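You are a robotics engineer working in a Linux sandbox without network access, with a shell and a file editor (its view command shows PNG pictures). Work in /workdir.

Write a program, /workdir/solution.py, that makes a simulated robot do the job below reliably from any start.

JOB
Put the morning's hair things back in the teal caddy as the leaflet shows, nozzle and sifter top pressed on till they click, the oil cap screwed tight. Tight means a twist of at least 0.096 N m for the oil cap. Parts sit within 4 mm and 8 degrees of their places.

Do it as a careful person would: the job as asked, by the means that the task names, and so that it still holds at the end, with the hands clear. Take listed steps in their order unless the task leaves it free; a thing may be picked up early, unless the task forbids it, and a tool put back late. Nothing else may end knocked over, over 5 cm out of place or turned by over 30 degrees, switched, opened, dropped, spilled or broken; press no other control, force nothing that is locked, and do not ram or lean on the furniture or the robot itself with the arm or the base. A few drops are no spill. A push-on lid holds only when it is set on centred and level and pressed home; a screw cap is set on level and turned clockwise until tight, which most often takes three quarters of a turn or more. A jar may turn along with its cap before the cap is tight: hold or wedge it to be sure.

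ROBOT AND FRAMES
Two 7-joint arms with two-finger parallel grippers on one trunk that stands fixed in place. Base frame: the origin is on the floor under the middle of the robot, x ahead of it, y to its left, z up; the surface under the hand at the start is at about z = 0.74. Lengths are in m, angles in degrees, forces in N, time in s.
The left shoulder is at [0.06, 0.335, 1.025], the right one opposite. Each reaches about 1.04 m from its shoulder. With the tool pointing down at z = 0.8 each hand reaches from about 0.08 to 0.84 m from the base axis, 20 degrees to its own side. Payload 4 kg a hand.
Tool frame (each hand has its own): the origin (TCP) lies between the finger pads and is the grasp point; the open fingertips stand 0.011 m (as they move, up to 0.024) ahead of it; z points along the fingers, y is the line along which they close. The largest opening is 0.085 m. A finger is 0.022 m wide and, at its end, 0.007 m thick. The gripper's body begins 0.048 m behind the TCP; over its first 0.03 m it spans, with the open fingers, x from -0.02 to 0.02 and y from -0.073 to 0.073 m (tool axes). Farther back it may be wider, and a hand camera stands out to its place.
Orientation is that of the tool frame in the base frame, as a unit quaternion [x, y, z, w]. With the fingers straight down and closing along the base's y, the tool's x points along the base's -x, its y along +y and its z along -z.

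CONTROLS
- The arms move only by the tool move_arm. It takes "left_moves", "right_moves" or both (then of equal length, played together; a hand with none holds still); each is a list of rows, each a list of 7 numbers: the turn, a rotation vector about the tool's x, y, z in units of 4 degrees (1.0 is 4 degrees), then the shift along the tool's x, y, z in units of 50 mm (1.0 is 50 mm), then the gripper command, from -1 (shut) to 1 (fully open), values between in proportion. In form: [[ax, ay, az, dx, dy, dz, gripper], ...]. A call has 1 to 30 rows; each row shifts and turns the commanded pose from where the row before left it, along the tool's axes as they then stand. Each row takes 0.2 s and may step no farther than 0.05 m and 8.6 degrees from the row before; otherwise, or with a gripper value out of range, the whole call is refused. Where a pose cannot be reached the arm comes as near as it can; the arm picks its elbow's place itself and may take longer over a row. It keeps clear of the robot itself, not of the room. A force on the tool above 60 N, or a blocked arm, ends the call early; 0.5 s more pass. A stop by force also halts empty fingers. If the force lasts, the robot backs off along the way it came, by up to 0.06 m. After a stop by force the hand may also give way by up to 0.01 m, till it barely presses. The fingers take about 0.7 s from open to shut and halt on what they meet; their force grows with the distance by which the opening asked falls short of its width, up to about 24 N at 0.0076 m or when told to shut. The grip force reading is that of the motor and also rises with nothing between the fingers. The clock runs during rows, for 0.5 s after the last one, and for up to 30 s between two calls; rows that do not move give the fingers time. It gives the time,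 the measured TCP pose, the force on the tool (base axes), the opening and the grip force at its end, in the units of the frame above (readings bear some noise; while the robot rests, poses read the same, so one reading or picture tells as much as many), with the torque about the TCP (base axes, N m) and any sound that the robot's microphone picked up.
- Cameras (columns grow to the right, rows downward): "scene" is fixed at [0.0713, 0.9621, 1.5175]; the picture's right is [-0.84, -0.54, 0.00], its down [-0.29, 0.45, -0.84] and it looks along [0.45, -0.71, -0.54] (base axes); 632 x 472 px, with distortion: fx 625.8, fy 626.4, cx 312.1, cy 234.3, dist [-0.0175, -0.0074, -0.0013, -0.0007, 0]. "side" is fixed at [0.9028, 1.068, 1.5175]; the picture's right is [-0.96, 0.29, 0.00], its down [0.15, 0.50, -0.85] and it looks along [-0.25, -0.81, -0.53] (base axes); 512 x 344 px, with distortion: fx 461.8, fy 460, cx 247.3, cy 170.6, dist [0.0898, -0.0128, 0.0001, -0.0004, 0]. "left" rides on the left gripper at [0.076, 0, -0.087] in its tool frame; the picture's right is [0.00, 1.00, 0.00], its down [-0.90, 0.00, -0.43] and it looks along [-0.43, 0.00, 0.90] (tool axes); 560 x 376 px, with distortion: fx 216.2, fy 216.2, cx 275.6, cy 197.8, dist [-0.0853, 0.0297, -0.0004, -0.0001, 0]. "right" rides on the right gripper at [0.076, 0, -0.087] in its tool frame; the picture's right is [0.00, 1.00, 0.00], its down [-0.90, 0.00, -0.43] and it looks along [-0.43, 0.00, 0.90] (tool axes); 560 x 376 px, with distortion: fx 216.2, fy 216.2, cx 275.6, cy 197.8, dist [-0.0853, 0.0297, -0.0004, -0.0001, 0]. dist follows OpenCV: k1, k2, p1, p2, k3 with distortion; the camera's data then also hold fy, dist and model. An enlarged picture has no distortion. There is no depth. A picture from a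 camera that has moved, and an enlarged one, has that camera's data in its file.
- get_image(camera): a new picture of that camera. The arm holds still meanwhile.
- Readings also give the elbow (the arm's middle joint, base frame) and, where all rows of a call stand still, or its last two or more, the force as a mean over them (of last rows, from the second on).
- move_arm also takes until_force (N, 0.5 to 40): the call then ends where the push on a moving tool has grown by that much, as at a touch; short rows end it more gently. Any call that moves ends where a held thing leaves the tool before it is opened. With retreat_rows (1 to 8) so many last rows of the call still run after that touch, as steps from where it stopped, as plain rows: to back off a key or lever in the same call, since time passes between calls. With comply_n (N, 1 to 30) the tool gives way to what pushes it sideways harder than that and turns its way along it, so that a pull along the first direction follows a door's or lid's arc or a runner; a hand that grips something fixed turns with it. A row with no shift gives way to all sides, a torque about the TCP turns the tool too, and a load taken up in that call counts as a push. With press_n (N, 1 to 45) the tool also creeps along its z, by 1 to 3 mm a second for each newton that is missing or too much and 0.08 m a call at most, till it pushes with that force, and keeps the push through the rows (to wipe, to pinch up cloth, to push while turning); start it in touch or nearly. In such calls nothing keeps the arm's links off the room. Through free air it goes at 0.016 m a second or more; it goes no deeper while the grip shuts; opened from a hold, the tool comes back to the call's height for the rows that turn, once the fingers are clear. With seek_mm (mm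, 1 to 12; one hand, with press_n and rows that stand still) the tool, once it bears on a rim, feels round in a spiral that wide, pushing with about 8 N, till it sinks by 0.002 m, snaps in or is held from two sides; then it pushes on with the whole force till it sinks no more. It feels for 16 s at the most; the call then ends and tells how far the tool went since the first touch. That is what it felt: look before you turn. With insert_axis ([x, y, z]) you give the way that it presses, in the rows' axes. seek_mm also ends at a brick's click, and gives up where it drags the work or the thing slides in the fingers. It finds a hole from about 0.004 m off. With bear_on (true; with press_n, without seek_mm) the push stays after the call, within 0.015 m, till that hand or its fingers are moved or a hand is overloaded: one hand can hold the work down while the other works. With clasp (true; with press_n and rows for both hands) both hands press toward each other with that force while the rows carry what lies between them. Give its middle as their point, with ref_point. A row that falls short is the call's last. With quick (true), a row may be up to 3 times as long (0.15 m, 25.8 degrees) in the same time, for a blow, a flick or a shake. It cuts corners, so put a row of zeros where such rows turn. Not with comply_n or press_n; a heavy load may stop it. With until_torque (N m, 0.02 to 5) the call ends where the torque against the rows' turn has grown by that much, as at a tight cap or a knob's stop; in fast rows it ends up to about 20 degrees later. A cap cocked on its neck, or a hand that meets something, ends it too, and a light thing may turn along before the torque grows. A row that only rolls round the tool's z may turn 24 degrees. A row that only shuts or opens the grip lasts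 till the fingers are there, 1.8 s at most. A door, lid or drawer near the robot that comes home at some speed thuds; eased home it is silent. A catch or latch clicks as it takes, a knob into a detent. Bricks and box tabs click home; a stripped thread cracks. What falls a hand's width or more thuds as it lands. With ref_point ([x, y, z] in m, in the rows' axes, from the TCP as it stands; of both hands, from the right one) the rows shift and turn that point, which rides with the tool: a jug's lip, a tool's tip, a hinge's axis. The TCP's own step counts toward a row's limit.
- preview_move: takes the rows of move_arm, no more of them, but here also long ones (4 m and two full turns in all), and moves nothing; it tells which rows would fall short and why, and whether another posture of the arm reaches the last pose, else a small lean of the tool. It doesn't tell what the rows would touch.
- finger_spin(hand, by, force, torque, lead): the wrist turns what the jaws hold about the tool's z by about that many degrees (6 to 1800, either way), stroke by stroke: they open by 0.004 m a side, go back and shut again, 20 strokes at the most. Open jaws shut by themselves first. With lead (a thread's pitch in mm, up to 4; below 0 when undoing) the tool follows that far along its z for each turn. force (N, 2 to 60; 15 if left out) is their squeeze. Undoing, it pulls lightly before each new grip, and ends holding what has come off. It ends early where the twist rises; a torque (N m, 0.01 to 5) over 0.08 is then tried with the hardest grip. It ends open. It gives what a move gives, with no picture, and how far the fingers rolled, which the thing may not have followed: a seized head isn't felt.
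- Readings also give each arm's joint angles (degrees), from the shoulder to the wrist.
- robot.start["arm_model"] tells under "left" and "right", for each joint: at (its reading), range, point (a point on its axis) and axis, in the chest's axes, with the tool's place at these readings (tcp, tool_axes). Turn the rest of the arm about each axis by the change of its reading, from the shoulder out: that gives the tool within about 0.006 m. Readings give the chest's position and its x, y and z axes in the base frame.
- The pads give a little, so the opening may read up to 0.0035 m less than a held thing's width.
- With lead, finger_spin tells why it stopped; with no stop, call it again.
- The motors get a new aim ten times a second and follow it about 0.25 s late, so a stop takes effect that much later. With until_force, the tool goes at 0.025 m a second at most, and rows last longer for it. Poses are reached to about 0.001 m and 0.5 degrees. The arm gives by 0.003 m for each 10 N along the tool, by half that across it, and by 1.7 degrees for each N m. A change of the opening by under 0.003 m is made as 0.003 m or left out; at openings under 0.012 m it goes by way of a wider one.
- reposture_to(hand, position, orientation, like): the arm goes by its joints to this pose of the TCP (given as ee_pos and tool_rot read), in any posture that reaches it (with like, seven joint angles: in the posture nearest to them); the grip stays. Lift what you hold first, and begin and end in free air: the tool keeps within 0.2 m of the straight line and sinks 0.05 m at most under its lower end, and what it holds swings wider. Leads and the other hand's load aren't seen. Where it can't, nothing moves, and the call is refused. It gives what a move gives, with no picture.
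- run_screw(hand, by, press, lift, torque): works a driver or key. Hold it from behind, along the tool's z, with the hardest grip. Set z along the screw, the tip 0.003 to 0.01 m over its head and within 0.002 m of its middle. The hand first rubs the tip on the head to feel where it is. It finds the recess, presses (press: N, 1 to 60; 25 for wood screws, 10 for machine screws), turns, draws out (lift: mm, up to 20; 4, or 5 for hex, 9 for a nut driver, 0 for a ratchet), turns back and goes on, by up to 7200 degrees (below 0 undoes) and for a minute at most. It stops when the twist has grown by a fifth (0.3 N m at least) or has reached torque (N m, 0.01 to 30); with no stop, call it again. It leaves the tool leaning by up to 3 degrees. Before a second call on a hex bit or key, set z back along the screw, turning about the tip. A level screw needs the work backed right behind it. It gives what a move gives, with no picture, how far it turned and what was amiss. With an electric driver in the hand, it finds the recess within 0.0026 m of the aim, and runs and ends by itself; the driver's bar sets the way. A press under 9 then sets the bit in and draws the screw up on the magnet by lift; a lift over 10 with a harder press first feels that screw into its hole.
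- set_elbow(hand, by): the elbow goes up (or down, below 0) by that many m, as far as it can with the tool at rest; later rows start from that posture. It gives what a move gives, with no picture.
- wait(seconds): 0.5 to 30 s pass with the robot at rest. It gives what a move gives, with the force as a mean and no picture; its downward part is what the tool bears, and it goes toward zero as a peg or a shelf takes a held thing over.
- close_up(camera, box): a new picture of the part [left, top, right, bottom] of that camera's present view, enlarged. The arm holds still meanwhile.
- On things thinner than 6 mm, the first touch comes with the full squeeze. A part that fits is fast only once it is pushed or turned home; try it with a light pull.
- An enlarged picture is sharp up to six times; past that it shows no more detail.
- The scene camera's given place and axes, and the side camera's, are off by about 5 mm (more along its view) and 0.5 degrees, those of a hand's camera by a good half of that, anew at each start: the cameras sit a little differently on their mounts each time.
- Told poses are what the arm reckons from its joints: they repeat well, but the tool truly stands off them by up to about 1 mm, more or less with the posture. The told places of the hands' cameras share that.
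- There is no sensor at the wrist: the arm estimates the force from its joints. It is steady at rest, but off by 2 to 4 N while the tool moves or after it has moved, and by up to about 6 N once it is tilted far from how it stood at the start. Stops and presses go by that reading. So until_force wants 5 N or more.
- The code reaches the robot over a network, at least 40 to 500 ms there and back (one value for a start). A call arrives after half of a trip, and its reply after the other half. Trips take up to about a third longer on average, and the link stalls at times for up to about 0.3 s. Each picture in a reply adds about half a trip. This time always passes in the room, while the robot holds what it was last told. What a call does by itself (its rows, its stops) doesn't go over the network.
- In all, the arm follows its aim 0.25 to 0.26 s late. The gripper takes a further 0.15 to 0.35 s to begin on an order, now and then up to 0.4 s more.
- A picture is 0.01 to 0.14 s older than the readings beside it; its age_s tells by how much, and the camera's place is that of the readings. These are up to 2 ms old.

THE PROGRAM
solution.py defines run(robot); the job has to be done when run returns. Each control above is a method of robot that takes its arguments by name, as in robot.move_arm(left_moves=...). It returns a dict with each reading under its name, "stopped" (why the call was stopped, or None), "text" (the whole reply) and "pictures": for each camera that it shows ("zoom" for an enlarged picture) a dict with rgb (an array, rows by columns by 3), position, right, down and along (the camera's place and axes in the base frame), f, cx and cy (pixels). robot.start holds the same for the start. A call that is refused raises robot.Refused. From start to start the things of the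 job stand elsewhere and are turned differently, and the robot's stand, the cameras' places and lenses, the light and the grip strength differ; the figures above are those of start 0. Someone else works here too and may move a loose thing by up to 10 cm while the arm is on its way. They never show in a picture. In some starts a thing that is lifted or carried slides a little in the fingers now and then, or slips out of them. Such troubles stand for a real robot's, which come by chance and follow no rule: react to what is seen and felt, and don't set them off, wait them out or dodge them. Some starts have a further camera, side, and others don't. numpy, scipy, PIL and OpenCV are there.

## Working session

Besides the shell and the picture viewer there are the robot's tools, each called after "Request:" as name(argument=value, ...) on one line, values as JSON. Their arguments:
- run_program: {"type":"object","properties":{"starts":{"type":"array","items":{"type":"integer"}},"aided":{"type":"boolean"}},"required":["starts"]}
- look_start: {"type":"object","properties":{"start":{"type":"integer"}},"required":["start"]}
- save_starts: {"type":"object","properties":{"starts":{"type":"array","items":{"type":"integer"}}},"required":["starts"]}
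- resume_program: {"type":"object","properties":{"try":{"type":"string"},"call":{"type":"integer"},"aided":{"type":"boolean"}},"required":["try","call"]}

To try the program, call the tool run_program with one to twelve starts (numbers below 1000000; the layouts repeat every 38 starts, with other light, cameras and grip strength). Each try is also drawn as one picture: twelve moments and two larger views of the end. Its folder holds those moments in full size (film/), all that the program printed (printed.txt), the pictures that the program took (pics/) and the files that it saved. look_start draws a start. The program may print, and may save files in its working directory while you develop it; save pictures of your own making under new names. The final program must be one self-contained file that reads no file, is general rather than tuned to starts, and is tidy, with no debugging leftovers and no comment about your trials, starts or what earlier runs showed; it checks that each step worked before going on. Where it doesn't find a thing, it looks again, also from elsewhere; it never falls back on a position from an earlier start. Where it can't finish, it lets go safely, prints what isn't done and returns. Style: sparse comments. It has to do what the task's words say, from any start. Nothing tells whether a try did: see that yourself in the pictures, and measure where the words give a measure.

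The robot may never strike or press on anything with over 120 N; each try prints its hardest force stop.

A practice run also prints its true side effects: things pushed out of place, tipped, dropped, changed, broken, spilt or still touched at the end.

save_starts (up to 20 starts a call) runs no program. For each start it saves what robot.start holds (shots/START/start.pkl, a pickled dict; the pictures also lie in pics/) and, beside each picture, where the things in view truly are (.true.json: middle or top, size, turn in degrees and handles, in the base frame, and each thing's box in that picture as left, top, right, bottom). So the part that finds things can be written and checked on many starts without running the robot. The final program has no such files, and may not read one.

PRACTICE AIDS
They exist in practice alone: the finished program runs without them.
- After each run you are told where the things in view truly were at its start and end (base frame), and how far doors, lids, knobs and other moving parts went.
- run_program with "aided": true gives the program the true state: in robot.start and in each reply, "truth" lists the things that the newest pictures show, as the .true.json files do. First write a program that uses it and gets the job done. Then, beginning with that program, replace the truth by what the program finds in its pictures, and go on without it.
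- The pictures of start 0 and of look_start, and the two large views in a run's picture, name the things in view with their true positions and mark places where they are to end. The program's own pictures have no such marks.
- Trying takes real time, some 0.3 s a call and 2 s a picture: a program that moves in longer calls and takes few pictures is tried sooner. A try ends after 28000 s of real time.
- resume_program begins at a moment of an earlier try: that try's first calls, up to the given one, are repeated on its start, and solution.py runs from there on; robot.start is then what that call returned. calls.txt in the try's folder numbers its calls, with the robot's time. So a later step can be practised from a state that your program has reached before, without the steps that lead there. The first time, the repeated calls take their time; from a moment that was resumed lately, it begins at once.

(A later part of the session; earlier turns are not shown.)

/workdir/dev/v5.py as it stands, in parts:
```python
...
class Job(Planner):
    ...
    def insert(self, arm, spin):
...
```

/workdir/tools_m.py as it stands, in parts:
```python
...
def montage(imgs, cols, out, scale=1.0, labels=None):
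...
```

Request:
run_program(starts=[2013,2014,2015,2016,2017,2018,2019,2020,2021,2022,2023,2024])

```text
start 2013: the program ran to its end; ended at 563 s after 383 calls; force stops 0; side effects: none; picture: runs/048_start2013/film.png
truly, at the start (base frame, m): hair care caddy middle [0.525, 0.073, 0.774], turned 6.0 degrees; coconut oil bottle middle [0.666, 0.228, 0.794], turned -161.0 degrees; powder shaker middle [0.577, -0.055, 0.798], turned -18.0 degrees; hair band jar middle [0.436, -0.108, 0.769], turned -152.0 degrees; small hairbrush middle [0.595, -0.155, 0.752], turned -110.0 degrees; wide-tooth comb middle [0.462, 0.389, 0.759], turned -120.0 degrees; dripper nozzle middle [0.413, 0.219, 0.754], turned -141.0 degrees; oil cap middle [0.7, 0.125, 0.762], turned -138.0 degrees; sifter top middle [0.71, 0.043, 0.75], turned 37.0 degrees; wooden rest middle [0.45, 0.369, 0.748], turned -120.0 degrees; medium heated roller middle [0.538, 0.56, 0.771], turned 90.0 degrees
truly, at the end (base frame, m): hair care caddy middle [0.442, 0.114, 0.774], turned 5.0 degrees; coconut oil bottle middle [0.363, 0.077, 0.808], turned -177.0 degrees; powder shaker middle [0.526, 0.092, 0.812], turned 5.0 degrees; hair band jar middle [0.445, 0.08, 0.783], turned -163.0 degrees; small hairbrush middle [0.395, 0.147, 0.839], turned 4.0 degrees; wide-tooth comb middle [0.494, 0.161, 0.841], turned 5.0 degrees; dripper nozzle middle [0.363, 0.077, 0.869], turned 177.0 degrees; oil cap middle [0.363, 0.077, 0.867], turned -149.0 degrees; sifter top middle [0.526, 0.092, 0.869], turned 41.0 degrees; wooden rest middle [0.45, 0.369, 0.748], turned -120.0 degrees
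Everything is back in the caddy.

start 2014: the program ran to its end; ended at 540 s after 407 calls; force stops 0; side effects: none; picture: runs/048_start2014/film.png
truly, at the start (base frame, m): hair care caddy middle [0.627, 0.087, 0.774], turned 102.0 degrees; coconut oil bottle middle [0.769, 0.115, 0.794], turned 74.0 degrees; powder shaker middle [0.601, -0.155, 0.798], turned 78.0 degrees; hair band jar middle [0.74, -0.357, 0.769], turned 13.0 degrees; small hairbrush middle [0.7, -0.231, 0.752], turned -85.0 degrees; wide-tooth comb middle [0.691, 0.378, 0.759], turned -81.0 degrees; dripper nozzle middle [0.623, 0.27, 0.754], turned 124.0 degrees; oil cap middle [0.427, 0.232, 0.762], turned 159.0 degrees; sifter top middle [0.522, -0.184, 0.75], turned 13.0 degrees; wooden rest middle [0.694, 0.355, 0.748], turned -81.0 degrees; medium heated roller middle [0.638, 0.51, 0.771], turned 90.0 degrees; large heated roller middle [0.708, 0.51, 0.771], turned 90.0 degrees; heater lead middle [0.731, 0.475, 0.743]
truly, at the end (base frame, m): hair care caddy middle [0.627, 0.087, 0.774], turned 102.0 degrees; coconut oil bottle middle [0.673, 0.013, 0.808], turned 100.0 degrees; powder shaker middle [0.638, 0.173, 0.812], turned 103.0 degrees; hair band jar middle [0.66, 0.094, 0.783], turned 129.0 degrees; small hairbrush middle [0.6, 0.035, 0.839], turned 106.0 degrees; wide-tooth comb middle [0.574, 0.131, 0.841], turned 102.0 degrees; dripper nozzle middle [0.673, 0.013, 0.87], turned 72.0 degrees; oil cap middle [0.673, 0.013, 0.867], turned -130.0 degrees; sifter top middle [0.638, 0.173, 0.869], turned 54.0 degrees
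Everything is back in the caddy.

start 2015: the program ran to its end; ended at 712 s after 430 calls; force stops 0; side effects: none; picture: runs/048_start2015/film.png
truly, at the start (base frame, m): hair care caddy middle [0.371, 0.223, 0.774], turned -165.0 degrees; coconut oil bottle middle [0.614, 0.058, 0.794], turned 90.0 degrees; powder shaker middle [0.67, -0.025, 0.798], turned -132.0 degrees; hair band jar middle [0.693, 0.171, 0.769], turned -42.0 degrees; small hairbrush middle [0.615, -0.122, 0.752], turned -100.0 degrees; wide-tooth comb middle [0.526, 0.461, 0.759], turned -78.0 degrees; dripper nozzle middle [0.537, 0.263, 0.754], turned 113.0 degrees; oil cap middle [0.464, 0.053, 0.762], turned 141.0 degrees; sifter top middle [0.664, -0.246, 0.75], turned 91.0 degrees; wooden rest middle [0.531, 0.439, 0.748], turned -78.0 degrees; medium heated roller middle [0.538, 0.61, 0.771], turned 90.0 degrees; heater lead middle [0.631, 0.575, 0.743]; large heated roller middle [0.608, 0.61, 0.771], turned 90.0 degrees; small heated roller middle [0.678, 0.61, 0.771], turned 90.0 degrees; caddy leaflet middle [0.871, 0.157, 0.873], turned -89.0 degrees; large heated roller middle [0.538, 0.68, 0.771], turned 90.0 degrees
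truly, at the end (base frame, m): hair care caddy middle [0.371, 0.223, 0.774], turned -165.0 degrees; coconut oil bottle middle [0.443, 0.273, 0.808], turned 13.0 degrees; powder shaker middle [0.284, 0.23, 0.812], turned -165.0 degrees; hair band jar middle [0.363, 0.256, 0.783], turned 153.0 degrees; small hairbrush middle [0.424, 0.199, 0.839], turned -163.0 degrees; wide-tooth comb middle [0.328, 0.168, 0.841], turned -166.0 degrees; oil cap middle [0.443, 0.273, 0.867], turned 169.0 degrees; sifter top middle [0.284, 0.23, 0.869], turned 165.0 degrees
Trouble: the hairbrush is not held as it was thought to be.
Everything is back in the caddy.

start 2016: the program ran to its end; ended at 569 s after 429 calls; force stops 0; side effects: none; picture: runs/048_start2016/film.png
truly, at the start (base frame, m): hair care caddy middle [0.623, 0.164, 0.774], turned -10.0 degrees; coconut oil bottle middle [0.646, 0.317, 0.794], turned -37.0 degrees; powder shaker middle [0.675, -0.06, 0.798], turned -133.0 degrees; hair band jar middle [0.706, 0.025, 0.769], turned 176.0 degrees; small hairbrush middle [0.461, -0.138, 0.752], turned -73.0 degrees; wide-tooth comb middle [0.624, 0.459, 0.759], turned -100.0 degrees; dripper nozzle middle [0.487, 0.419, 0.748], turned 64.0 degrees; oil cap middle [0.415, 0.293, 0.762], turned 142.0 degrees; sifter top middle [0.391, 0.158, 0.75], turned -76.0 degrees; wooden rest middle [0.62, 0.436, 0.748], turned -100.0 degrees; medium heated roller middle [0.538, 0.61, 0.771], turned 90.0 degrees; large heated roller middle [0.608, 0.61, 0.771], turned 90.0 degrees; heater lead middle [0.631, 0.575, 0.743]
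truly, at the end (base frame, m): hair care caddy middle [0.623, 0.164, 0.774], turned -10.0 degrees; coconut oil bottle middle [0.537, 0.149, 0.808], turned -12.0 degrees; powder shaker middle [0.698, 0.12, 0.812], turned -10.0 degrees; hair band jar middle [0.617, 0.13, 0.783], turned -120.0 degrees; small hairbrush middle [0.586, 0.209, 0.839], turned -10.0 degrees; wide-tooth comb middle [0.686, 0.196, 0.841], turned -10.0 degrees; dripper nozzle middle [0.537, 0.149, 0.869], turned 37.0 degrees; oil cap middle [0.537, 0.149, 0.867], turned 100.0 degrees; sifter top middle [0.698, 0.12, 0.869], turned 5.0 degrees
Everything is back in the caddy.

start 2017: the program ran to its end; ended at 597 s after 370 calls; force stops 0; side effects: none; picture: runs/048_start2017/film.png
truly, at the start (base frame, m): hair care caddy middle [0.561, 0.076, 0.774], turned 103.0 degrees; coconut oil bottle middle [0.707, 0.08, 0.794], turned -159.0 degrees; powder shaker middle [0.349, 0.049, 0.798], turned -37.0 degrees; hair band jar middle [0.641, -0.122, 0.769], turned -29.0 degrees; small hairbrush middle [0.619, -0.235, 0.752], turned -81.0 degrees; wide-tooth comb middle [0.66, 0.414, 0.759], turned -110.0 degrees; dripper nozzle middle [0.468, 0.261, 0.754], turned 97.0 degrees; oil cap middle [0.59, 0.254, 0.762], turned 36.0 degrees; sifter top middle [0.436, -0.177, 0.75], turned 42.0 degrees
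truly, at the end (base frame, m): hair care caddy middle [0.561, 0.076, 0.774], turned 103.0 degrees; coconut oil bottle middle [0.608, 0.002, 0.808], turned 100.0 degrees; powder shaker middle [0.571, 0.162, 0.812], turned 102.0 degrees; hair band jar middle [0.594, 0.084, 0.783], turned -2.0 degrees; small hairbrush middle [0.534, 0.023, 0.839], turned 100.0 degrees; wide-tooth comb middle [0.509, 0.119, 0.841], turned 102.0 degrees; dripper nozzle middle [0.608, 0.002, 0.869], turned 78.0 degrees; oil cap middle [0.608, 0.002, 0.867], turned 16.0 degrees; sifter top middle [0.571, 0.162, 0.869], turned 69.0 degrees
Everything is back in the caddy.

start 2018: the program ran to its end; ended at 568 s after 406 calls; force stops 0; side effects: none; picture: runs/048_start2018/film.png
truly, at the start (base frame, m): hair care caddy middle [0.673, 0.02, 0.774], turned -90.0 degrees; coconut oil bottle middle [0.531, 0.024, 0.794], turned -150.0 degrees; powder shaker middle [0.778, 0.025, 0.798], turned -93.0 degrees; hair band jar middle [0.697, -0.318, 0.769], turned 72.0 degrees; small hairbrush middle [0.664, -0.205, 0.752], turned -71.0 degrees; wide-tooth comb middle [0.632, 0.308, 0.759], turned -113.0 degrees; dripper nozzle middle [0.649, 0.243, 0.76], turned -165.0 degrees; oil cap middle [0.784, 0.118, 0.762], turned 32.0 degrees; sifter top middle [0.535, -0.07, 0.75], turned -79.0 degrees; wooden rest middle [0.623, 0.288, 0.748], turned -113.0 degrees; medium heated roller middle [0.638, 0.51, 0.771], turned 90.0 degrees
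truly, at the end (base frame, m): hair care caddy middle [0.673, 0.02, 0.774], turned -90.0 degrees; coconut oil bottle middle [0.643, 0.102, 0.808], turned -92.0 degrees; powder shaker middle [0.643, -0.063, 0.812], turned -89.0 degrees; hair band jar middle [0.638, 0.02, 0.783], turned 87.0 degrees; small hairbrush middle [0.71, 0.065, 0.839], turned -90.0 degrees; wide-tooth comb middle [0.716, -0.034, 0.841], turned -90.0 degrees; dripper nozzle middle [0.643, 0.102, 0.869], turned 163.0 degrees; oil cap middle [0.643, 0.102, 0.867], turned 14.0 degrees; sifter top middle [0.643, -0.063, 0.869], turned -66.0 degrees
Everything is back in the caddy.

start 2019: the program ran to its end; ended at 736 s after 470 calls; force stops 0; side effects: none; picture: runs/048_start2019/film.png
truly, at the start (base frame, m): hair care caddy middle [0.732, -0.052, 0.774], turned -3.0 degrees; coconut oil bottle middle [0.754, 0.102, 0.794], turned 176.0 degrees; powder shaker middle [0.537, -0.049, 0.798], turned 71.0 degrees; hair band jar middle [0.461, -0.103, 0.769], turned -162.0 degrees; small hairbrush middle [0.755, -0.276, 0.752], turned -123.0 degrees; wide-tooth comb middle [0.734, 0.379, 0.759], turned -99.0 degrees; dripper nozzle middle [0.573, 0.246, 0.754], turned -80.0 degrees; oil cap middle [0.736, 0.174, 0.762], turned -52.0 degrees; sifter top middle [0.59, -0.209, 0.75], turned -35.0 degrees; wooden rest middle [0.73, 0.357, 0.748], turned -99.0 degrees; medium heated roller middle [0.638, 0.51, 0.771], turned 90.0 degrees
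truly, at the end (base frame, m): hair care caddy middle [0.732, -0.052, 0.774], turned -3.0 degrees; coconut oil bottle middle [0.648, -0.078, 0.808], turned 175.0 degrees; powder shaker middle [0.812, -0.087, 0.812], turned -2.0 degrees; hair band jar middle [0.73, -0.087, 0.783], turned 130.0 degrees; small hairbrush middle [0.689, -0.013, 0.839], turned -2.0 degrees; wide-tooth comb middle [0.788, -0.013, 0.841], turned -3.0 degrees; dripper nozzle middle [0.648, -0.078, 0.869], turned -105.0 degrees; oil cap middle [0.648, -0.078, 0.867], turned -43.0 degrees; sifter top middle [0.812, -0.087, 0.869], turned -97.0 degrees
Trouble: the nozzle slipped out of the fingers.
Trouble: the nozzle slipped out of the fingers.
Everything is back in the caddy.

start 2020: the program ran to its end; ended at 561 s after 440 calls; force stops 0; side effects: none; picture: runs/048_start2020/film.png
truly, at the start (base frame, m): hair care caddy middle [0.661, 0.04, 0.774], turned -10.0 degrees; coconut oil bottle middle [0.697, 0.339, 0.794], turned 126.0 degrees; powder shaker middle [0.497, -0.164, 0.798], turned -34.0 degrees; hair band jar middle [0.471, 0.129, 0.769], turned 79.0 degrees; small hairbrush middle [0.645, -0.159, 0.752], turned -98.0 degrees; wide-tooth comb middle [0.548, 0.396, 0.759], turned -83.0 degrees; dripper nozzle middle [0.622, 0.276, 0.754], turned -48.0 degrees; oil cap middle [0.596, 0.206, 0.762], turned 53.0 degrees; sifter top middle [0.69, -0.249, 0.75], turned -96.0 degrees; wooden rest middle [0.55, 0.373, 0.748], turned -83.0 degrees; caddy leaflet middle [0.929, 0.128, 0.873], turned -88.0 degrees
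truly, at the end (base frame, m): hair care caddy middle [0.661, 0.04, 0.774], turned -11.0 degrees; coconut oil bottle middle [0.575, 0.026, 0.808], turned 167.0 degrees; powder shaker middle [0.736, -0.006, 0.812], turned -8.0 degrees; hair band jar middle [0.655, 0.006, 0.783], turned 83.0 degrees; small hairbrush middle [0.623, 0.086, 0.839], turned -13.0 degrees; wide-tooth comb middle [0.721, 0.069, 0.842], turned -11.0 degrees; oil cap middle [0.575, 0.026, 0.867], turned 21.0 degrees; sifter top middle [0.736, -0.006, 0.869], turned 3.0 degrees
Trouble: the comb slipped out of the fingers.
Everything is back in the caddy.

start 2021: the program ran to its end; ended at 610 s after 455 calls; force stops 0; side effects: none; picture: runs/048_start2021/film.png
truly, at the start (base frame, m): hair care caddy middle [0.611, -0.098, 0.774], turned -97.0 degrees; coconut oil bottle middle [0.59, 0.102, 0.794], turned 179.0 degrees; powder shaker middle [0.469, -0.28, 0.798], turned -7.0 degrees; hair band jar middle [0.498, 0.09, 0.769], turned -27.0 degrees; small hairbrush middle [0.644, -0.284, 0.752], turned -91.0 degrees; wide-tooth comb middle [0.525, 0.272, 0.759], turned -97.0 degrees; dripper nozzle middle [0.74, 0.181, 0.754], turned -132.0 degrees; oil cap middle [0.489, -0.143, 0.762], turned -101.0 degrees; sifter top middle [0.747, -0.078, 0.75], turned 88.0 degrees; wooden rest middle [0.522, 0.249, 0.748], turned -97.0 degrees; medium heated roller middle [0.588, 0.41, 0.771], turned 90.0 degrees; large heated roller middle [0.658, 0.41, 0.771], turned 90.0 degrees; heater lead middle [0.681, 0.375, 0.743]; small heated roller middle [0.728, 0.41, 0.771], turned 90.0 degrees; large heated roller middle [0.588, 0.48, 0.771], turned 90.0 degrees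; small heated roller middle [0.658, 0.48, 0.771], turned 90.0 degrees
truly, at the end (base frame, m): hair care caddy middle [0.612, -0.098, 0.774], turned -97.0 degrees; coconut oil bottle middle [0.592, -0.012, 0.808], turned 81.0 degrees; powder shaker middle [0.57, -0.175, 0.812], turned -98.0 degrees; hair band jar middle [0.578, -0.094, 0.783], turned -94.0 degrees; small hairbrush middle [0.654, -0.059, 0.839], turned -94.0 degrees; wide-tooth comb middle [0.646, -0.157, 0.841], turned -98.0 degrees; oil cap middle [0.592, -0.012, 0.867], turned -80.0 degrees; sifter top middle [0.57, -0.175, 0.869], turned 81.0 degrees
Trouble: the nozzle is not where it was thought to be.
Trouble: the nozzle could not be gripped where it was.
Trouble: the comb slipped out of the fingers.
Trouble: the comb could not be gripped where it was.
Everything is back in the caddy.

start 2022: the program ran to its end; ended at 604 s after 385 calls; force stops 0; side effects: none; picture: runs/048_start2022/film.png
truly, at the start (base frame, m): hair care caddy middle [0.671, -0.028, 0.774], turned -90.0 degrees; coconut oil bottle middle [0.719, 0.204, 0.794], turned -134.0 degrees; powder shaker middle [0.711, -0.19, 0.798], turned -180.0 degrees; hair band jar middle [0.481, 0.084, 0.769], turned 178.0 degrees; small hairbrush middle [0.623, -0.295, 0.752], turned -99.0 degrees; wide-tooth comb middle [0.579, 0.255, 0.759], turned -114.0 degrees; dripper nozzle middle [0.589, 0.398, 0.754], turned -89.0 degrees; oil cap middle [0.539, 0.003, 0.762], turned -88.0 degrees; sifter top middle [0.51, -0.059, 0.75], turned 144.0 degrees; wooden rest middle [0.569, 0.235, 0.748], turned -114.0 degrees
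truly, at the end (base frame, m): hair care caddy middle [0.671, -0.028, 0.774], turned -90.0 degrees; coconut oil bottle middle [0.641, 0.054, 0.808], turned -92.0 degrees; powder shaker middle [0.641, -0.11, 0.812], turned -89.0 degrees; hair band jar middle [0.638, -0.028, 0.783], turned 102.0 degrees; small hairbrush middle [0.708, 0.017, 0.839], turned -90.0 degrees; wide-tooth comb middle [0.713, -0.085, 0.841], turned -90.0 degrees; dripper nozzle middle [0.641, 0.054, 0.869], turned -136.0 degrees; oil cap middle [0.641, 0.054, 0.867], turned -90.0 degrees; sifter top middle [0.641, -0.11, 0.869], turned 133.0 degrees
Everything is back in the caddy.

start 2023: the program ran to its end; ended at 510 s after 390 calls; force stops 0; side effects: none; picture: runs/048_start2023/film.png
truly, at the start (base frame, m): hair care caddy middle [0.659, 0.014, 0.774], turned -21.0 degrees; coconut oil bottle middle [0.5, 0.267, 0.794], turned -82.0 degrees; powder shaker middle [0.588, -0.403, 0.798], turned 58.0 degrees; hair band jar middle [0.4, -0.119, 0.769], turned -135.0 degrees; small hairbrush middle [0.627, -0.255, 0.752], turned -113.0 degrees; wide-tooth comb middle [0.63, 0.343, 0.759], turned -91.0 degrees; dripper nozzle middle [0.767, 0.247, 0.754], turned 169.0 degrees; oil cap middle [0.486, 0.089, 0.762], turned -21.0 degrees; sifter top middle [0.633, -0.14, 0.75], turned -92.0 degrees; wooden rest middle [0.629, 0.32, 0.748], turned -91.0 degrees
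truly, at the end (base frame, m): hair care caddy middle [0.659, 0.014, 0.774], turned -21.0 degrees; coconut oil bottle middle [0.572, 0.015, 0.808], turned 157.0 degrees; powder shaker middle [0.724, -0.043, 0.812], turned -22.0 degrees; hair band jar middle [0.647, -0.017, 0.783], turned -156.0 degrees; small hairbrush middle [0.63, 0.065, 0.839], turned -21.0 degrees; wide-tooth comb middle [0.724, 0.034, 0.841], turned -21.0 degrees; dripper nozzle middle [0.572, 0.015, 0.869], turned 129.0 degrees; oil cap middle [0.572, 0.015, 0.867], turned -30.0 degrees; sifter top middle [0.724, -0.043, 0.869], turned -53.0 degrees
Everything is back in the caddy.

start 2024: the program ran to its end; ended at 646 s after 502 calls; force stops 0; side effects: none; picture: runs/048_start2024/film.png
truly, at the start (base frame, m): hair care caddy middle [0.598, 0.023, 0.774], turned -29.0 degrees; coconut oil bottle middle [0.386, 0.073, 0.794], turned 10.0 degrees; powder shaker middle [0.683, -0.137, 0.798], turned 98.0 degrees; hair band jar middle [0.386, -0.047, 0.769], turned 69.0 degrees; small hairbrush middle [0.521, -0.259, 0.752], turned -112.0 degrees; wide-tooth comb middle [0.53, 0.364, 0.759], turned -95.0 degrees; dripper nozzle middle [0.528, 0.246, 0.754], turned 157.0 degrees; oil cap middle [0.641, 0.236, 0.762], turned -7.0 degrees; sifter top middle [0.505, -0.151, 0.75], turned 150.0 degrees; wooden rest middle [0.527, 0.341, 0.748], turned -95.0 degrees; medium heated roller middle [0.538, 0.56, 0.771], turned 90.0 degrees; caddy leaflet middle [0.874, 0.03, 0.873], turned -88.0 degrees
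truly, at the end (base frame, m): hair care caddy middle [0.598, 0.023, 0.774], turned -29.0 degrees; coconut oil bottle middle [0.512, 0.036, 0.808], turned -31.0 degrees; powder shaker middle [0.655, -0.042, 0.812], turned -27.0 degrees; hair band jar middle [0.581, -0.007, 0.783], turned 86.0 degrees; small hairbrush middle [0.576, 0.077, 0.839], turned -28.0 degrees; wide-tooth comb middle [0.668, 0.032, 0.841], turned -28.0 degrees; oil cap middle [0.512, 0.036, 0.867], turned -37.0 degrees; sifter top middle [0.655, -0.042, 0.869], turned 179.0 degrees
Trouble: the comb slipped out of the fingers.
Trouble: the fingers met something on their way to the comb.
Trouble: the fingers met something on their way to the comb.
Trouble: the fingers met something on their way to the comb.
Trouble: the fingers met something on their way to the comb.
Everything is back in the caddy.
```

```bash
cd /workdir; ls runs/048_start2024 runs/048_start2024/film; cat > dev/t_end.py <<'EOF'
import sys,re,numpy as np
seats={'coconut oil bottle':(-82,-30,808,180),'dripper nozzle':(-82,-30,869.5,0),'oil cap':(-82,-30,867,0),'powder shaker':(82,-30,812,360),'sifter top':(82,-30,869.3,0),'hair band jar':(0,-34,783,0),'small hairbrush':(-45,37.4,839,360),'wide-tooth comb':(54,42,841,360)}
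for line in open(sys.argv[1]):
    name,_,rest=line.partition(':')
    th={m[0].strip():(np.array(eval(m[1]))*1000,float(m[2])) for m in re.findall(r'([a-z\- ]+) middle (\[[^\]]*\]), turned (-?[\d.]+)',rest)}
    if not th: continue
    c,yaw=th['hair care caddy']; a=np.radians(yaw); R=np.array([[np.cos(a),np.sin(a)],[-np.sin(a),np.cos(a)]])
    out=[];worst=0;wa=0
    for k,(x,y,z,s) in seats.items():
        if k not in th: out.append(k.split()[-1]+':hidden'); continue
        p,t=th[k]; d=np.r_[R@(p-c)[:2]-(x,y),p[2]-z]
        e=(t-yaw+s/2)%s-s/2 if s else 0
        worst=max(worst,np.linalg.norm(d)); wa=max(wa,abs(e))
    print(name,'worst %.1f mm %.0f deg'%(worst,wa),*out)
EOF
cat > tmp/e48.txt <<'EOF'
2013: hair care caddy middle [0.442, 0.114, 0.774], turned 5.0 degrees; coconut oil bottle middle [0.363, 0.077, 0.808], turned -177.0 degrees; powder shaker middle [0.526, 0.092, 0.812], turned 5.0 degrees; hair band jar middle [0.445, 0.08, 0.783], turned -163.0 degrees; small hairbrush middle [0.395, 0.147, 0.839], turned 4.0 degrees; wide-tooth comb middle [0.494, 0.161, 0.841], turned 5.0 degrees; dripper nozzle middle [0.363, 0.077, 0.869], turned 177.0 degrees; oil cap middle [0.363, 0.077, 0.867], turned -149.0 degrees; sifter top middle [0.526, 0.092, 0.869], turned 41.0 degrees
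2014: hair care caddy middle [0.627, 0.087, 0.774], turned 102.0 degrees; coconut oil bottle middle [0.673, 0.013, 0.808], turned 100.0 degrees; powder shaker middle [0.638, 0.173, 0.812], turned 103.0 degrees; hair band jar middle [0.66, 0.094, 0.783], turned 129.0 degrees; small hairbrush middle [0.6, 0.035, 0.839], turned 106.0 degrees; wide-tooth comb middle [0.574, 0.131, 0.841], turned 102.0 degrees; dripper nozzle middle [0.673, 0.013, 0.87], turned 72.0 degrees; oil cap middle [0.673, 0.013, 0.867], turned -130.0 degrees; sifter top middle [0.638, 0.173, 0.869], turned 54.0 degrees
2015: hair care caddy middle [0.371, 0.223, 0.774], turned -165.0 degrees; coconut oil bottle middle [0.443, 0.273, 0.808], turned 13.0 degrees; powder shaker middle [0.284, 0.23, 0.812], turned -165.0 degrees; hair band jar middle [0.363, 0.256, 0.783], turned 153.0 degrees; small hairbrush middle [0.424, 0.199, 0.839], turned -163.0 degrees; wide-tooth comb middle [0.328, 0.168, 0.841], turned -166.0 degrees; oil cap middle [0.443, 0.273, 0.867], turned 169.0 degrees; sifter top middle [0.284, 0.23, 0.869], turned 165.0 degrees
2016: hair care caddy middle [0.623, 0.164, 0.774], turned -10.0 degrees; coconut oil bottle middle [0.537, 0.149, 0.808], turned -12.0 degrees; powder shaker middle [0.698, 0.12, 0.812], turned -10.0 degrees; hair band jar middle [0.617, 0.13, 0.783], turned -120.0 degrees; small hairbrush middle [0.586, 0.209, 0.839], turned -10.0 degrees; wide-tooth comb middle [0.686, 0.196, 0.841], turned -10.0 degrees; dripper nozzle middle [0.537, 0.149, 0.869], turned 37.0 degrees; oil cap middle [0.537, 0.149, 0.867], turned 100.0 degrees; sifter top middle [0.698, 0.12, 0.869], turned 5.0 degrees
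2017: hair care caddy middle [0.561, 0.076, 0.774], turned 103.0 degrees; coconut oil bottle middle [0.608, 0.002, 0.808], turned 100.0 degrees; powder shaker middle [0.571, 0.162, 0.812], turned 102.0 degrees; hair band jar middle [0.594, 0.084, 0.783], turned -2.0 degrees; small hairbrush middle [0.534, 0.023, 0.839], turned 100.0 degrees; wide-tooth comb middle [0.509, 0.119, 0.841], turned 102.0 degrees; dripper nozzle middle [0.608, 0.002, 0.869], turned 78.0 degrees; oil cap middle [0.608, 0.002, 0.867], turned 16.0 degrees; sifter top middle [0.571, 0.162, 0.869], turned 69.0 degrees
2018: hair care caddy middle [0.673, 0.02, 0.774], turned -90.0 degrees; coconut oil bottle middle [0.643, 0.102, 0.808], turned -92.0 degrees; powder shaker middle [0.643, -0.063, 0.812], turned -89.0 degrees; hair band jar middle [0.638, 0.02, 0.783], turned 87.0 degrees; small hairbrush middle [0.71, 0.065, 0.839], turned -90.0 degrees; wide-tooth comb middle [0.716, -0.034, 0.841], turned -90.0 degrees; dripper nozzle middle [0.643, 0.102, 0.869], turned 163.0 degrees; oil cap middle [0.643, 0.102, 0.867], turned 14.0 degrees; sifter top middle [0.643, -0.063, 0.869], turned -66.0 degrees
2019: hair care caddy middle [0.732, -0.052, 0.774], turned -3.0 degrees; coconut oil bottle middle [0.648, -0.078, 0.808], turned 175.0 degrees; powder shaker middle [0.812, -0.087, 0.812], turned -2.0 degrees; hair band jar middle [0.73, -0.087, 0.783], turned 130.0 degrees; small hairbrush middle [0.689, -0.013, 0.839], turned -2.0 degrees; wide-tooth comb middle [0.788, -0.013, 0.841], turned -3.0 degrees; dripper nozzle middle [0.648, -0.078, 0.869], turned -105.0 degrees; oil cap middle [0.648, -0.078, 0.867], turned -43.0 degrees; sifter top middle [0.812, -0.087, 0.869], turned -97.0 degrees
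2020: hair care caddy middle [0.661, 0.04, 0.774], turned -11.0 degrees; coconut oil bottle middle [0.575, 0.026, 0.808], turned 167.0 degrees; powder shaker middle [0.736, -0.006, 0.812], turned -8.0 degrees; hair band jar middle [0.655, 0.006, 0.783], turned 83.0 degrees; small hairbrush middle [0.623, 0.086, 0.839], turned -13.0 degrees; wide-tooth comb middle [0.721, 0.069, 0.842], turned -11.0 degrees; oil cap middle [0.575, 0.026, 0.867], turned 21.0 degrees; sifter top middle [0.736, -0.006, 0.869], turned 3.0 degrees
2021: hair care caddy middle [0.612, -0.098, 0.774], turned -97.0 degrees; coconut oil bottle middle [0.592, -0.012, 0.808], turned 81.0 degrees; powder shaker middle [0.57, -0.175, 0.812], turned -98.0 degrees; hair band jar middle [0.578, -0.094, 0.783], turned -94.0 degrees; small hairbrush middle [0.654, -0.059, 0.839], turned -94.0 degrees; wide-tooth comb middle [0.646, -0.157, 0.841], turned -98.0 degrees; oil cap middle [0.592, -0.012, 0.867], turned -80.0 degrees; sifter top middle [0.57, -0.175, 0.869], turned 81.0 degrees
2022: hair care caddy middle [0.671, -0.028, 0.774], turned -90.0 degrees; coconut oil bottle middle [0.641, 0.054, 0.808], turned -92.0 degrees; powder shaker middle [0.641, -0.11, 0.812], turned -89.0 degrees; hair band jar middle [0.638, -0.028, 0.783], turned 102.0 degrees; small hairbrush middle [0.708, 0.017, 0.839], turned -90.0 degrees; wide-tooth comb middle [0.713, -0.085, 0.841], turned -90.0 degrees; dripper nozzle middle [0.641, 0.054, 0.869], turned -136.0 degrees; oil cap middle [0.641, 0.054, 0.867], turned -90.0 degrees; sifter top middle [0.641, -0.11, 0.869], turned 133.0 degrees
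2023: hair care caddy middle [0.659, 0.014, 0.774], turned -21.0 degrees; coconut oil bottle middle [0.572, 0.015, 0.808], turned 157.0 degrees; powder shaker middle [0.724, -0.043, 0.812], turned -22.0 degrees; hair band jar middle [0.647, -0.017, 0.783], turned -156.0 degrees; small hairbrush middle [0.63, 0.065, 0.839], turned -21.0 degrees; wide-tooth comb middle [0.724, 0.034, 0.841], turned -21.0 degrees; dripper nozzle middle [0.572, 0.015, 0.869], turned 129.0 degrees; oil cap middle [0.572, 0.015, 0.867], turned -30.0 degrees; sifter top middle [0.724, -0.043, 0.869], turned -53.0 degrees
2024: hair care caddy middle [0.598, 0.023, 0.774], turned -29.0 degrees; coconut oil bottle middle [0.512, 0.036, 0.808], turned -31.0 degrees; powder shaker middle [0.655, -0.042, 0.812], turned -27.0 degrees; hair band jar middle [0.581, -0.007, 0.783], turned 86.0 degrees; small hairbrush middle [0.576, 0.077, 0.839], turned -28.0 degrees; wide-tooth comb middle [0.668, 0.032, 0.841], turned -28.0 degrees; oil cap middle [0.512, 0.036, 0.867], turned -37.0 degrees; sifter top middle [0.655, -0.042, 0.869], turned 179.0 degrees
EOF
python dev/t_end.py tmp/e48.txt; for s in 2015 2020 2021 2024; do echo $s; grep -ci "snap\|click" runs/048_start$s/calls.txt; done; head -5 runs/048_start2024/calls.txt
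```

```text
runs/048_start2024:
calls.txt
film
film.png
pics
printed.txt
solution.py

runs/048_start2024/film:
00_0s.png
01_42s.png
02_85s.png
03_109s.png
04_153s.png
05_220s.png
06_287s.png
07_380s.png
08_477s.png
09_524s.png
10_578s.png
11_646s.png
2013 worst 1.9 mm 2 deg
2014 worst 1.4 mm 4 deg
2015 worst 1.8 mm 2 deg nozzle:hidden
2016 worst 2.5 mm 2 deg
2017 worst 1.2 mm 3 deg
2018 worst 1.0 mm 2 deg
2019 worst 1.1 mm 2 deg
2020 worst 2.4 mm 3 deg nozzle:hidden
2021 worst 2.4 mm 3 deg nozzle:hidden
2022 worst 3.0 mm 2 deg
2023 worst 0.9 mm 2 deg
2024 worst 2.9 mm 2 deg nozzle:hidden
2015
0
2020
0
2021
0
2024
0
1 3.3 s move_arm
2 5.6 s set_elbow
3 8.0 s move_arm
4 8.1 s get_image
5 8.2 s close_up
```

View /workdir/runs/048_start2024/film.png

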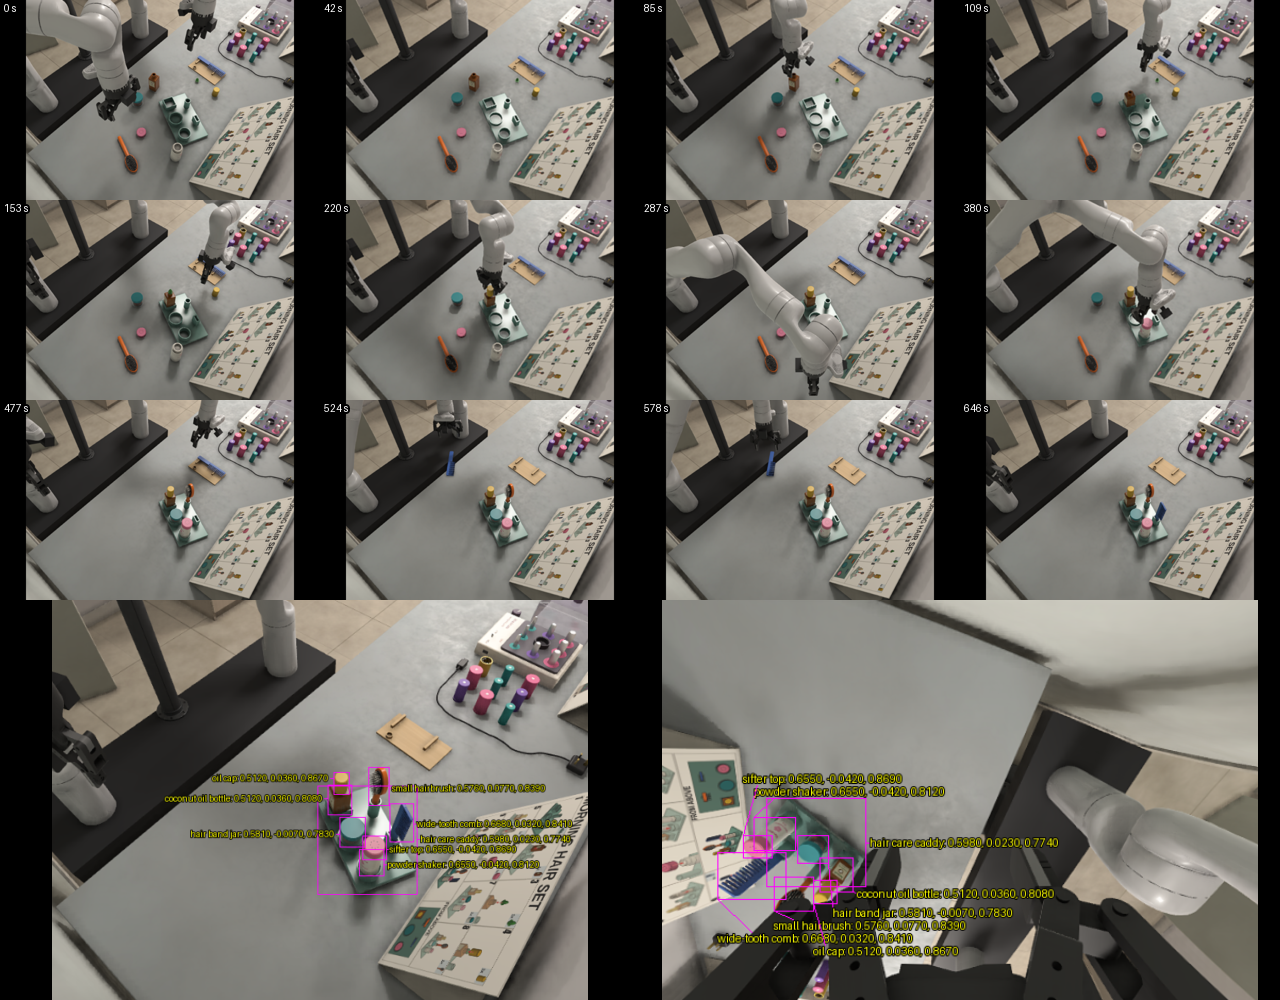

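```bash
cd /workdir; ls runs/048_start2024/pics | grep png | tr '\n' ' ' | head -c 3000; echo; sed -n 60,150p runs/048_start2024/calls.txt | awk '{printf "%s:%s:%s ", $1,$2,$4}'; cat tools_m.py
```

```text
000_left.png 000_right.png 000_scene.png 000_side.png 005_right.png 006_zoom.png 009_right.png 010_zoom.png 012_right.png 013_zoom.png 016_right.png 017_zoom.png 023_left.png 024_zoom.png 026_left.png 027_zoom.png 030_left.png 031_zoom.png 033_left.png 034_zoom.png 037_zoom.png 038_zoom.png 041_right.png 042_zoom.png 048_left.png 049_zoom.png 050_zoom.png 052_zoom.png 054_left.png 055_scene.png 056_zoom.png 058_left.png 059_scene.png 060_zoom.png 062_zoom.png 071_zoom.png 072_zoom.png 073_zoom.png 075_zoom.png 076_zoom.png 077_zoom.png 080_zoom.png 081_zoom.png 082_zoom.png 088_zoom.png 090_zoom.png 093_left.png 094_scene.png 095_zoom.png 097_zoom.png 104_zoom.png 105_zoom.png 106_zoom.png 109_zoom.png 110_zoom.png 111_zoom.png 113_zoom.png 114_zoom.png 115_zoom.png 124_zoom.png 127_left.png 128_scene.png 129_zoom.png 131_zoom.png 139_zoom.png 140_zoom.png 141_zoom.png 143_zoom.png 144_zoom.png 145_zoom.png 147_zoom.png 148_zoom.png 149_zoom.png 160_zoom.png 163_zoom.png 164_zoom.png 224_zoom.png 225_zoom.png 226_zoom.png 227_zoom.png 229_zoom.png 230_zoom.png 232_left.png 233_scene.png 234_zoom.png 238_right.png 239_scene.png 240_zoom.png 242_right.png 243_scene.png 244_zoom.png 246_zoom.png 254_zoom.png 255_zoom.png 256_zoom.png 259_zoom.png 260_zoom.png 261_zoom.png 263_zoom.png 264_zoom.png 265_zoom.png 272_zoom.png 274_zoom.png 276_right.png 277_scene.png 278_zoom.png 280_zoom.png 286_zoom.png 287_zoom.png 288_zoom.png 291_zoom.png 292_zoom.png 293_zoom.png 295_zoom.png 296_zoom.png 297_zoom.png 316_zoom.png 318_zoom.png 319_zoom.png 329_zoom.png 331_zoom.png 334_left.png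 335_scene.png 336_zoom.png 338_zoom.png 344_zoom.png 345_zoom.png 346_zoom.png 348_zoom.png 349_zoom.png 350_zoom.png 352_zoom.png 353_zoom.png 354_zoom.png 361_zoom.png 364_right.png 365_scene.png 366_zoom.png 368_zoom.png 374_zoom.png 375_zoom.png 376_zoom.png 378_zoom.png 379_zoom.png 380_zoom.png 383_zoom.png 391_zoom.png 392_zoom.png 396_zoom.png 397_zoom.png 398_zoom.png 400_zoom.png 401_zoom.png 402_zoom.png 408_zoom.png 410_zoom.png 411_zoom.png 412_zoom.png 414_left.png 415_scene.png 416_zoom.png 418_zoom.png 424_zoom.png 425_zoom.png 426_zoom.png 431_left.png 432_zoom.png 433_scene.png 434_side.png 437_right.png 438_scene.png 439_zoom.png 441_zoom.png 448_right.png 449_scene.png 450_zoom.png 452_zoom.png 461_left.png 462_scene.png 463_zoom.png 465_zoom.png 473_right.png 474_scene.png 475_zoom.png 477_zoom.png 484_right.png 485_scene.png 486_zoom.png 488_zoom.png 494_zoom.png 495_zoom.png 496_zoom.png 499_zoom.png 500_zoom.png 501_zoom.png 503_zoom.png 512_zoom.png 513_zoom.png 518_zoom.png 519_zoom.png 520_zoom.png 522_zoom.png 523_zoom.png 524_zoom.png 531_zoom.png 533_zoom.png 534_zoom.png 535_zoom.png 
60:92.1:close_up 61:92.2:close_up 62:92.3:close_up 63:95.3:move_arm 64:95.4:close_up 65:95.5:close_up 66:95.7:close_up 67:97.2:move_arm 68:97.2:close_up 69:97.4:close_up 70:97.5:close_up 71:99.0:move_arm 72:100.9:move_arm 73:102.5:move_arm 74:103.9:move_arm 75:103.9:close_up 76:107.2:move_arm 77:107.2:close_up 78:109.2:move_arm 79:109.3:get_image 80:109.5:get_image 81:109.6:close_up 82:111.6:move_arm 83:111.6:close_up 84:113.4:move_arm 85:114.2:move_arm 86:116.0:move_arm 87:117.1:move_arm 88:118.3:move_arm 89:118.3:close_up 90:118.5:close_up 91:118.6:close_up 92:122.5:move_arm 93:122.6:close_up 94:122.7:close_up 95:122.8:close_up 96:124.1:move_arm 97:124.2:close_up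 98:124.3:close_up 99:124.4:close_up 100:125.9:move_arm 101:127.2:move_arm 102:144.0:move_arm 103:146.5:move_arm 104:148.1:move_arm 105:149.3:move_arm 106:150.4:move_arm 107:150.5:close_up 108:153.1:move_arm 109:153.1:get_image 110:153.2:get_image 111:153.4:close_up 112:155.4:move_arm 113:155.5:close_up 114:157.1:move_arm 115:157.9:move_arm 116:158.6:move_arm 117:160.7:move_arm 118:162.1:move_arm 119:163.2:move_arm 120:163.3:close_up 121:163.4:close_up 122:163.5:close_up 123:167.8:move_arm 124:167.8:close_up 125:168.0:close_up 126:168.1:close_up 127:169.5:move_arm 128:169.6:close_up 129:169.7:close_up 130:169.8:close_up 131:171.3:move_arm 132:172.1:move_arm 133:173.1:move_arm 134:173.9:move_arm 135:174.7:move_arm 136:175.4:move_arm 137:177.2:move_arm 138:178.3:move_arm 139:179.5:move_arm 140:179.6:close_up 141:183.4:move_arm 142:183.5:close_up 143:183.7:close_up 144:186.3:move_arm 145:187.0:move_arm 146:188.7:move_arm 147:189.5:move_arm 148:191.0:move_arm 149:191.7:move_arm 150:192.6:move_arm import sys, cv2, numpy as np
def montage(imgs, cols, out, scale=1.0, labels=None):
    ims=[cv2.imread(i) if isinstance(i,str) else i for i in imgs]
    h=max(i.shape[0] for i in ims); w=max(i.shape[1] for i in ims)
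    rows=(len(ims)+cols-1)//cols
    M=np.zeros((rows*h,cols*w,3),np.uint8)
    for k,i in enumerate(ims):
        i=i.copy()
        if labels: cv2.putText(i,str(labels[k]),(5,22),0,0.7,(0,0,255),2)
        M[k//cols*h:k//cols*h+i.shape[0],k%cols*w:k%cols*w+i.shape[1]]=i
    if scale!=1: M=cv2.resize(M,None,fx=scale,fy=scale,interpolation=cv2.INTER_AREA)
    cv2.imwrite(out,M)
if __name__=='__main__':
    import os
    montage(sys.argv[4:],int(sys.argv[2]),sys.argv[1],float(sys.argv[3]),[os.path.basename(a)[:-4] for a in sys.argv[4:]])
```

```bash
cd /workdir; cat > dev/t_noz.py <<'EOF'
import sys,glob,os,numpy as np
sys.path.insert(0,'.')
from tools_m import montage
ims=[];lab=[]
for d in sys.argv[2:]:
    ps=sorted((int(os.path.basename(p).split('_')[0]),p) for p in glob.glob(d+'/pics/*.png'))
    n=np.array([a for a,_ in ps]); g=np.diff(n).argmax()
    k=max(i for i in range(g) if 'scene' in ps[i][1])
    ims.append(ps[k-2][1]); lab.append(d[-4:]+' '+os.path.basename(ps[k-2][1])[:3])
montage(ims,4,sys.argv[1],0.6,lab)
EOF
python dev/t_noz.py tmp/noz48.png runs/048_start20*; cd runs/048_start2024/pics; python ../../../tools_m.py ../../../tmp/c24.png 4 0.6 426_zoom.png 432_zoom.png 439_zoom.png 441_zoom.png 452_zoom.png 465_zoom.png 477_zoom.png 488_zoom.png
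```

```text
(no output)
```

View /workdir/tmp/noz48.png

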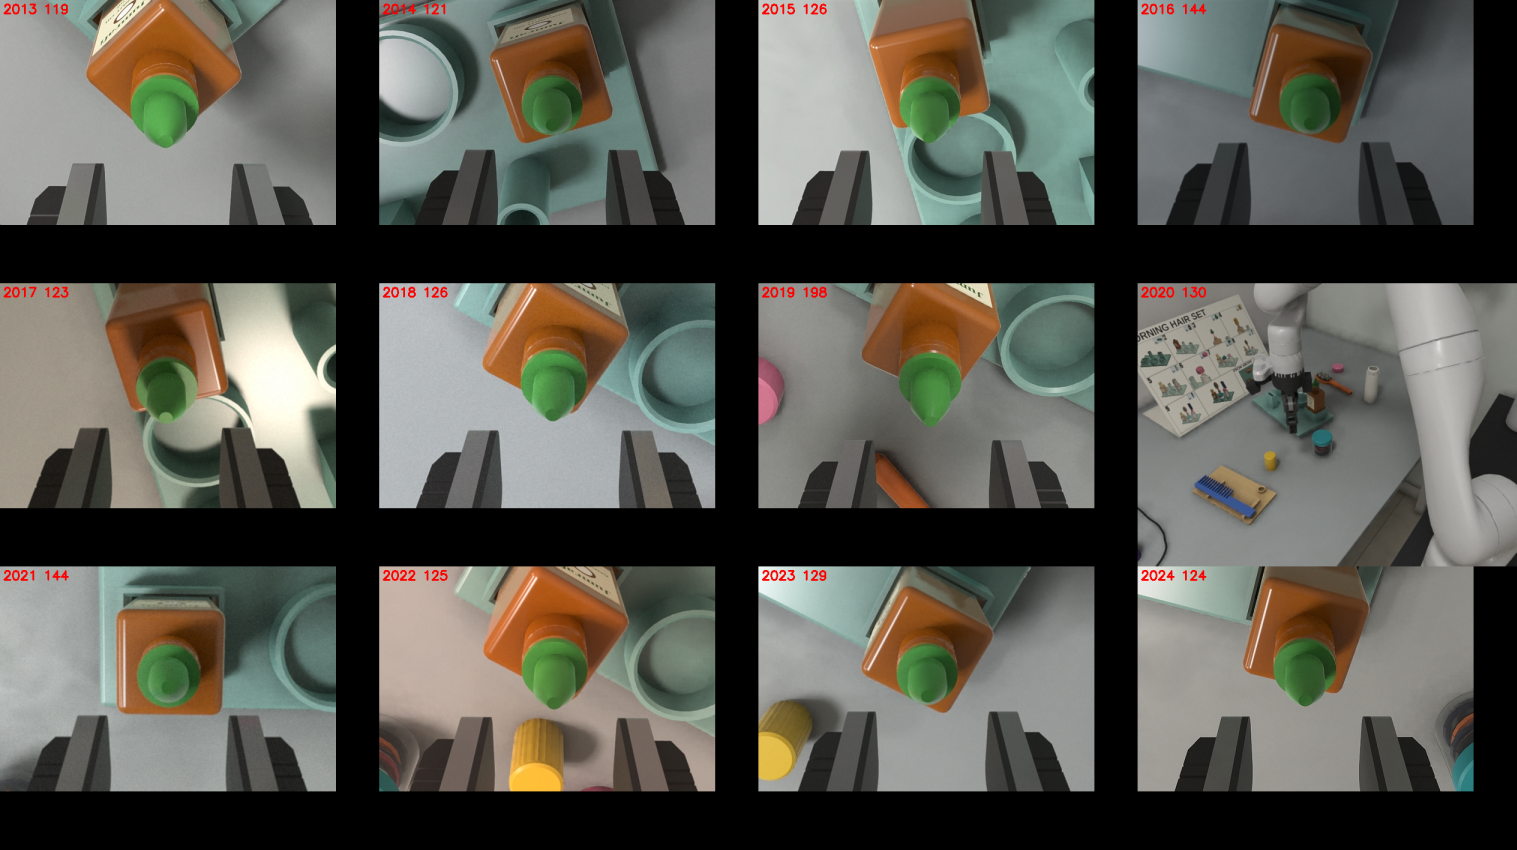

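View /workdir/tmp/c24.png

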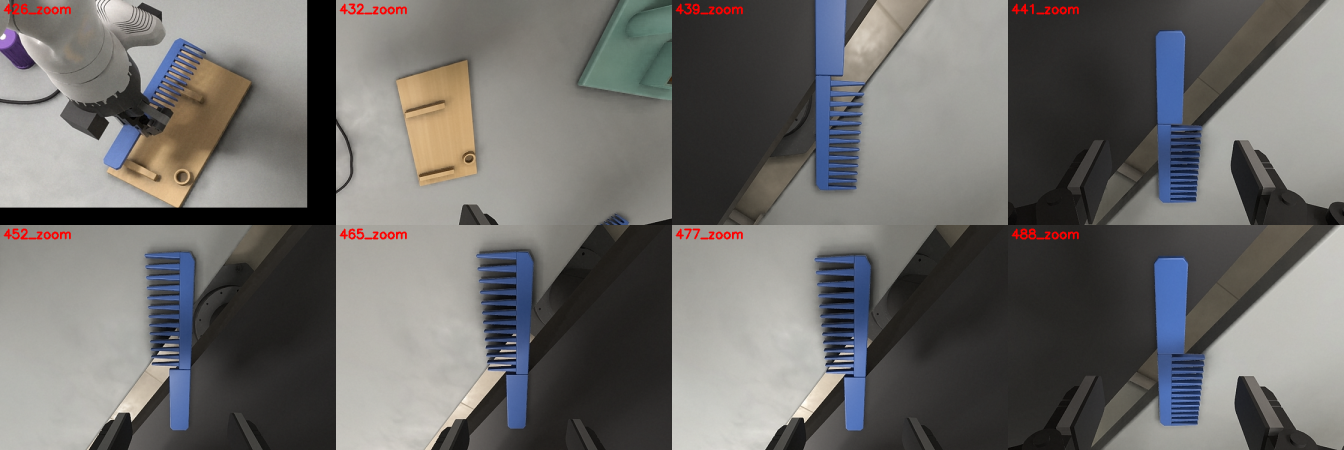

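```bash
cd /workdir/runs/048_start2020/pics; ls *.png | awk -F_ '$1>108 && $1<140' | tr '\n' ' '; python ../../../tools_m.py ../../../tmp/n20.png 3 0.5 $(ls *zoom.png | awk -F_ '$1>118 && $1<130' | tail -3); cd ../..; for s in 2019 2020 2021; do ls 048_start$s/film | tr '\n' ' '; echo; done
```

```text
111_zoom.png 112_zoom.png 113_zoom.png 115_zoom.png 116_zoom.png 117_zoom.png 126_zoom.png 129_left.png 130_scene.png 132_left.png 133_scene.png 134_zoom.png 136_zoom.png 00_0s.png 01_45s.png 02_93s.png 03_125s.png 04_157s.png 05_211s.png 06_318s.png 07_435s.png 08_519s.png 09_573s.png 10_651s.png 11_736s.png 
00_0s.png 01_39s.png 02_77s.png 03_113s.png 04_150s.png 05_190s.png 06_244s.png 07_305s.png 08_358s.png 09_460s.png 10_490s.png 11_561s.png 
00_0s.png 01_39s.png 02_75s.png 03_104s.png 04_129s.png 05_186s.png 06_235s.png 07_309s.png 08_405s.png 09_503s.png 10_532s.png 11_610s.png 
```

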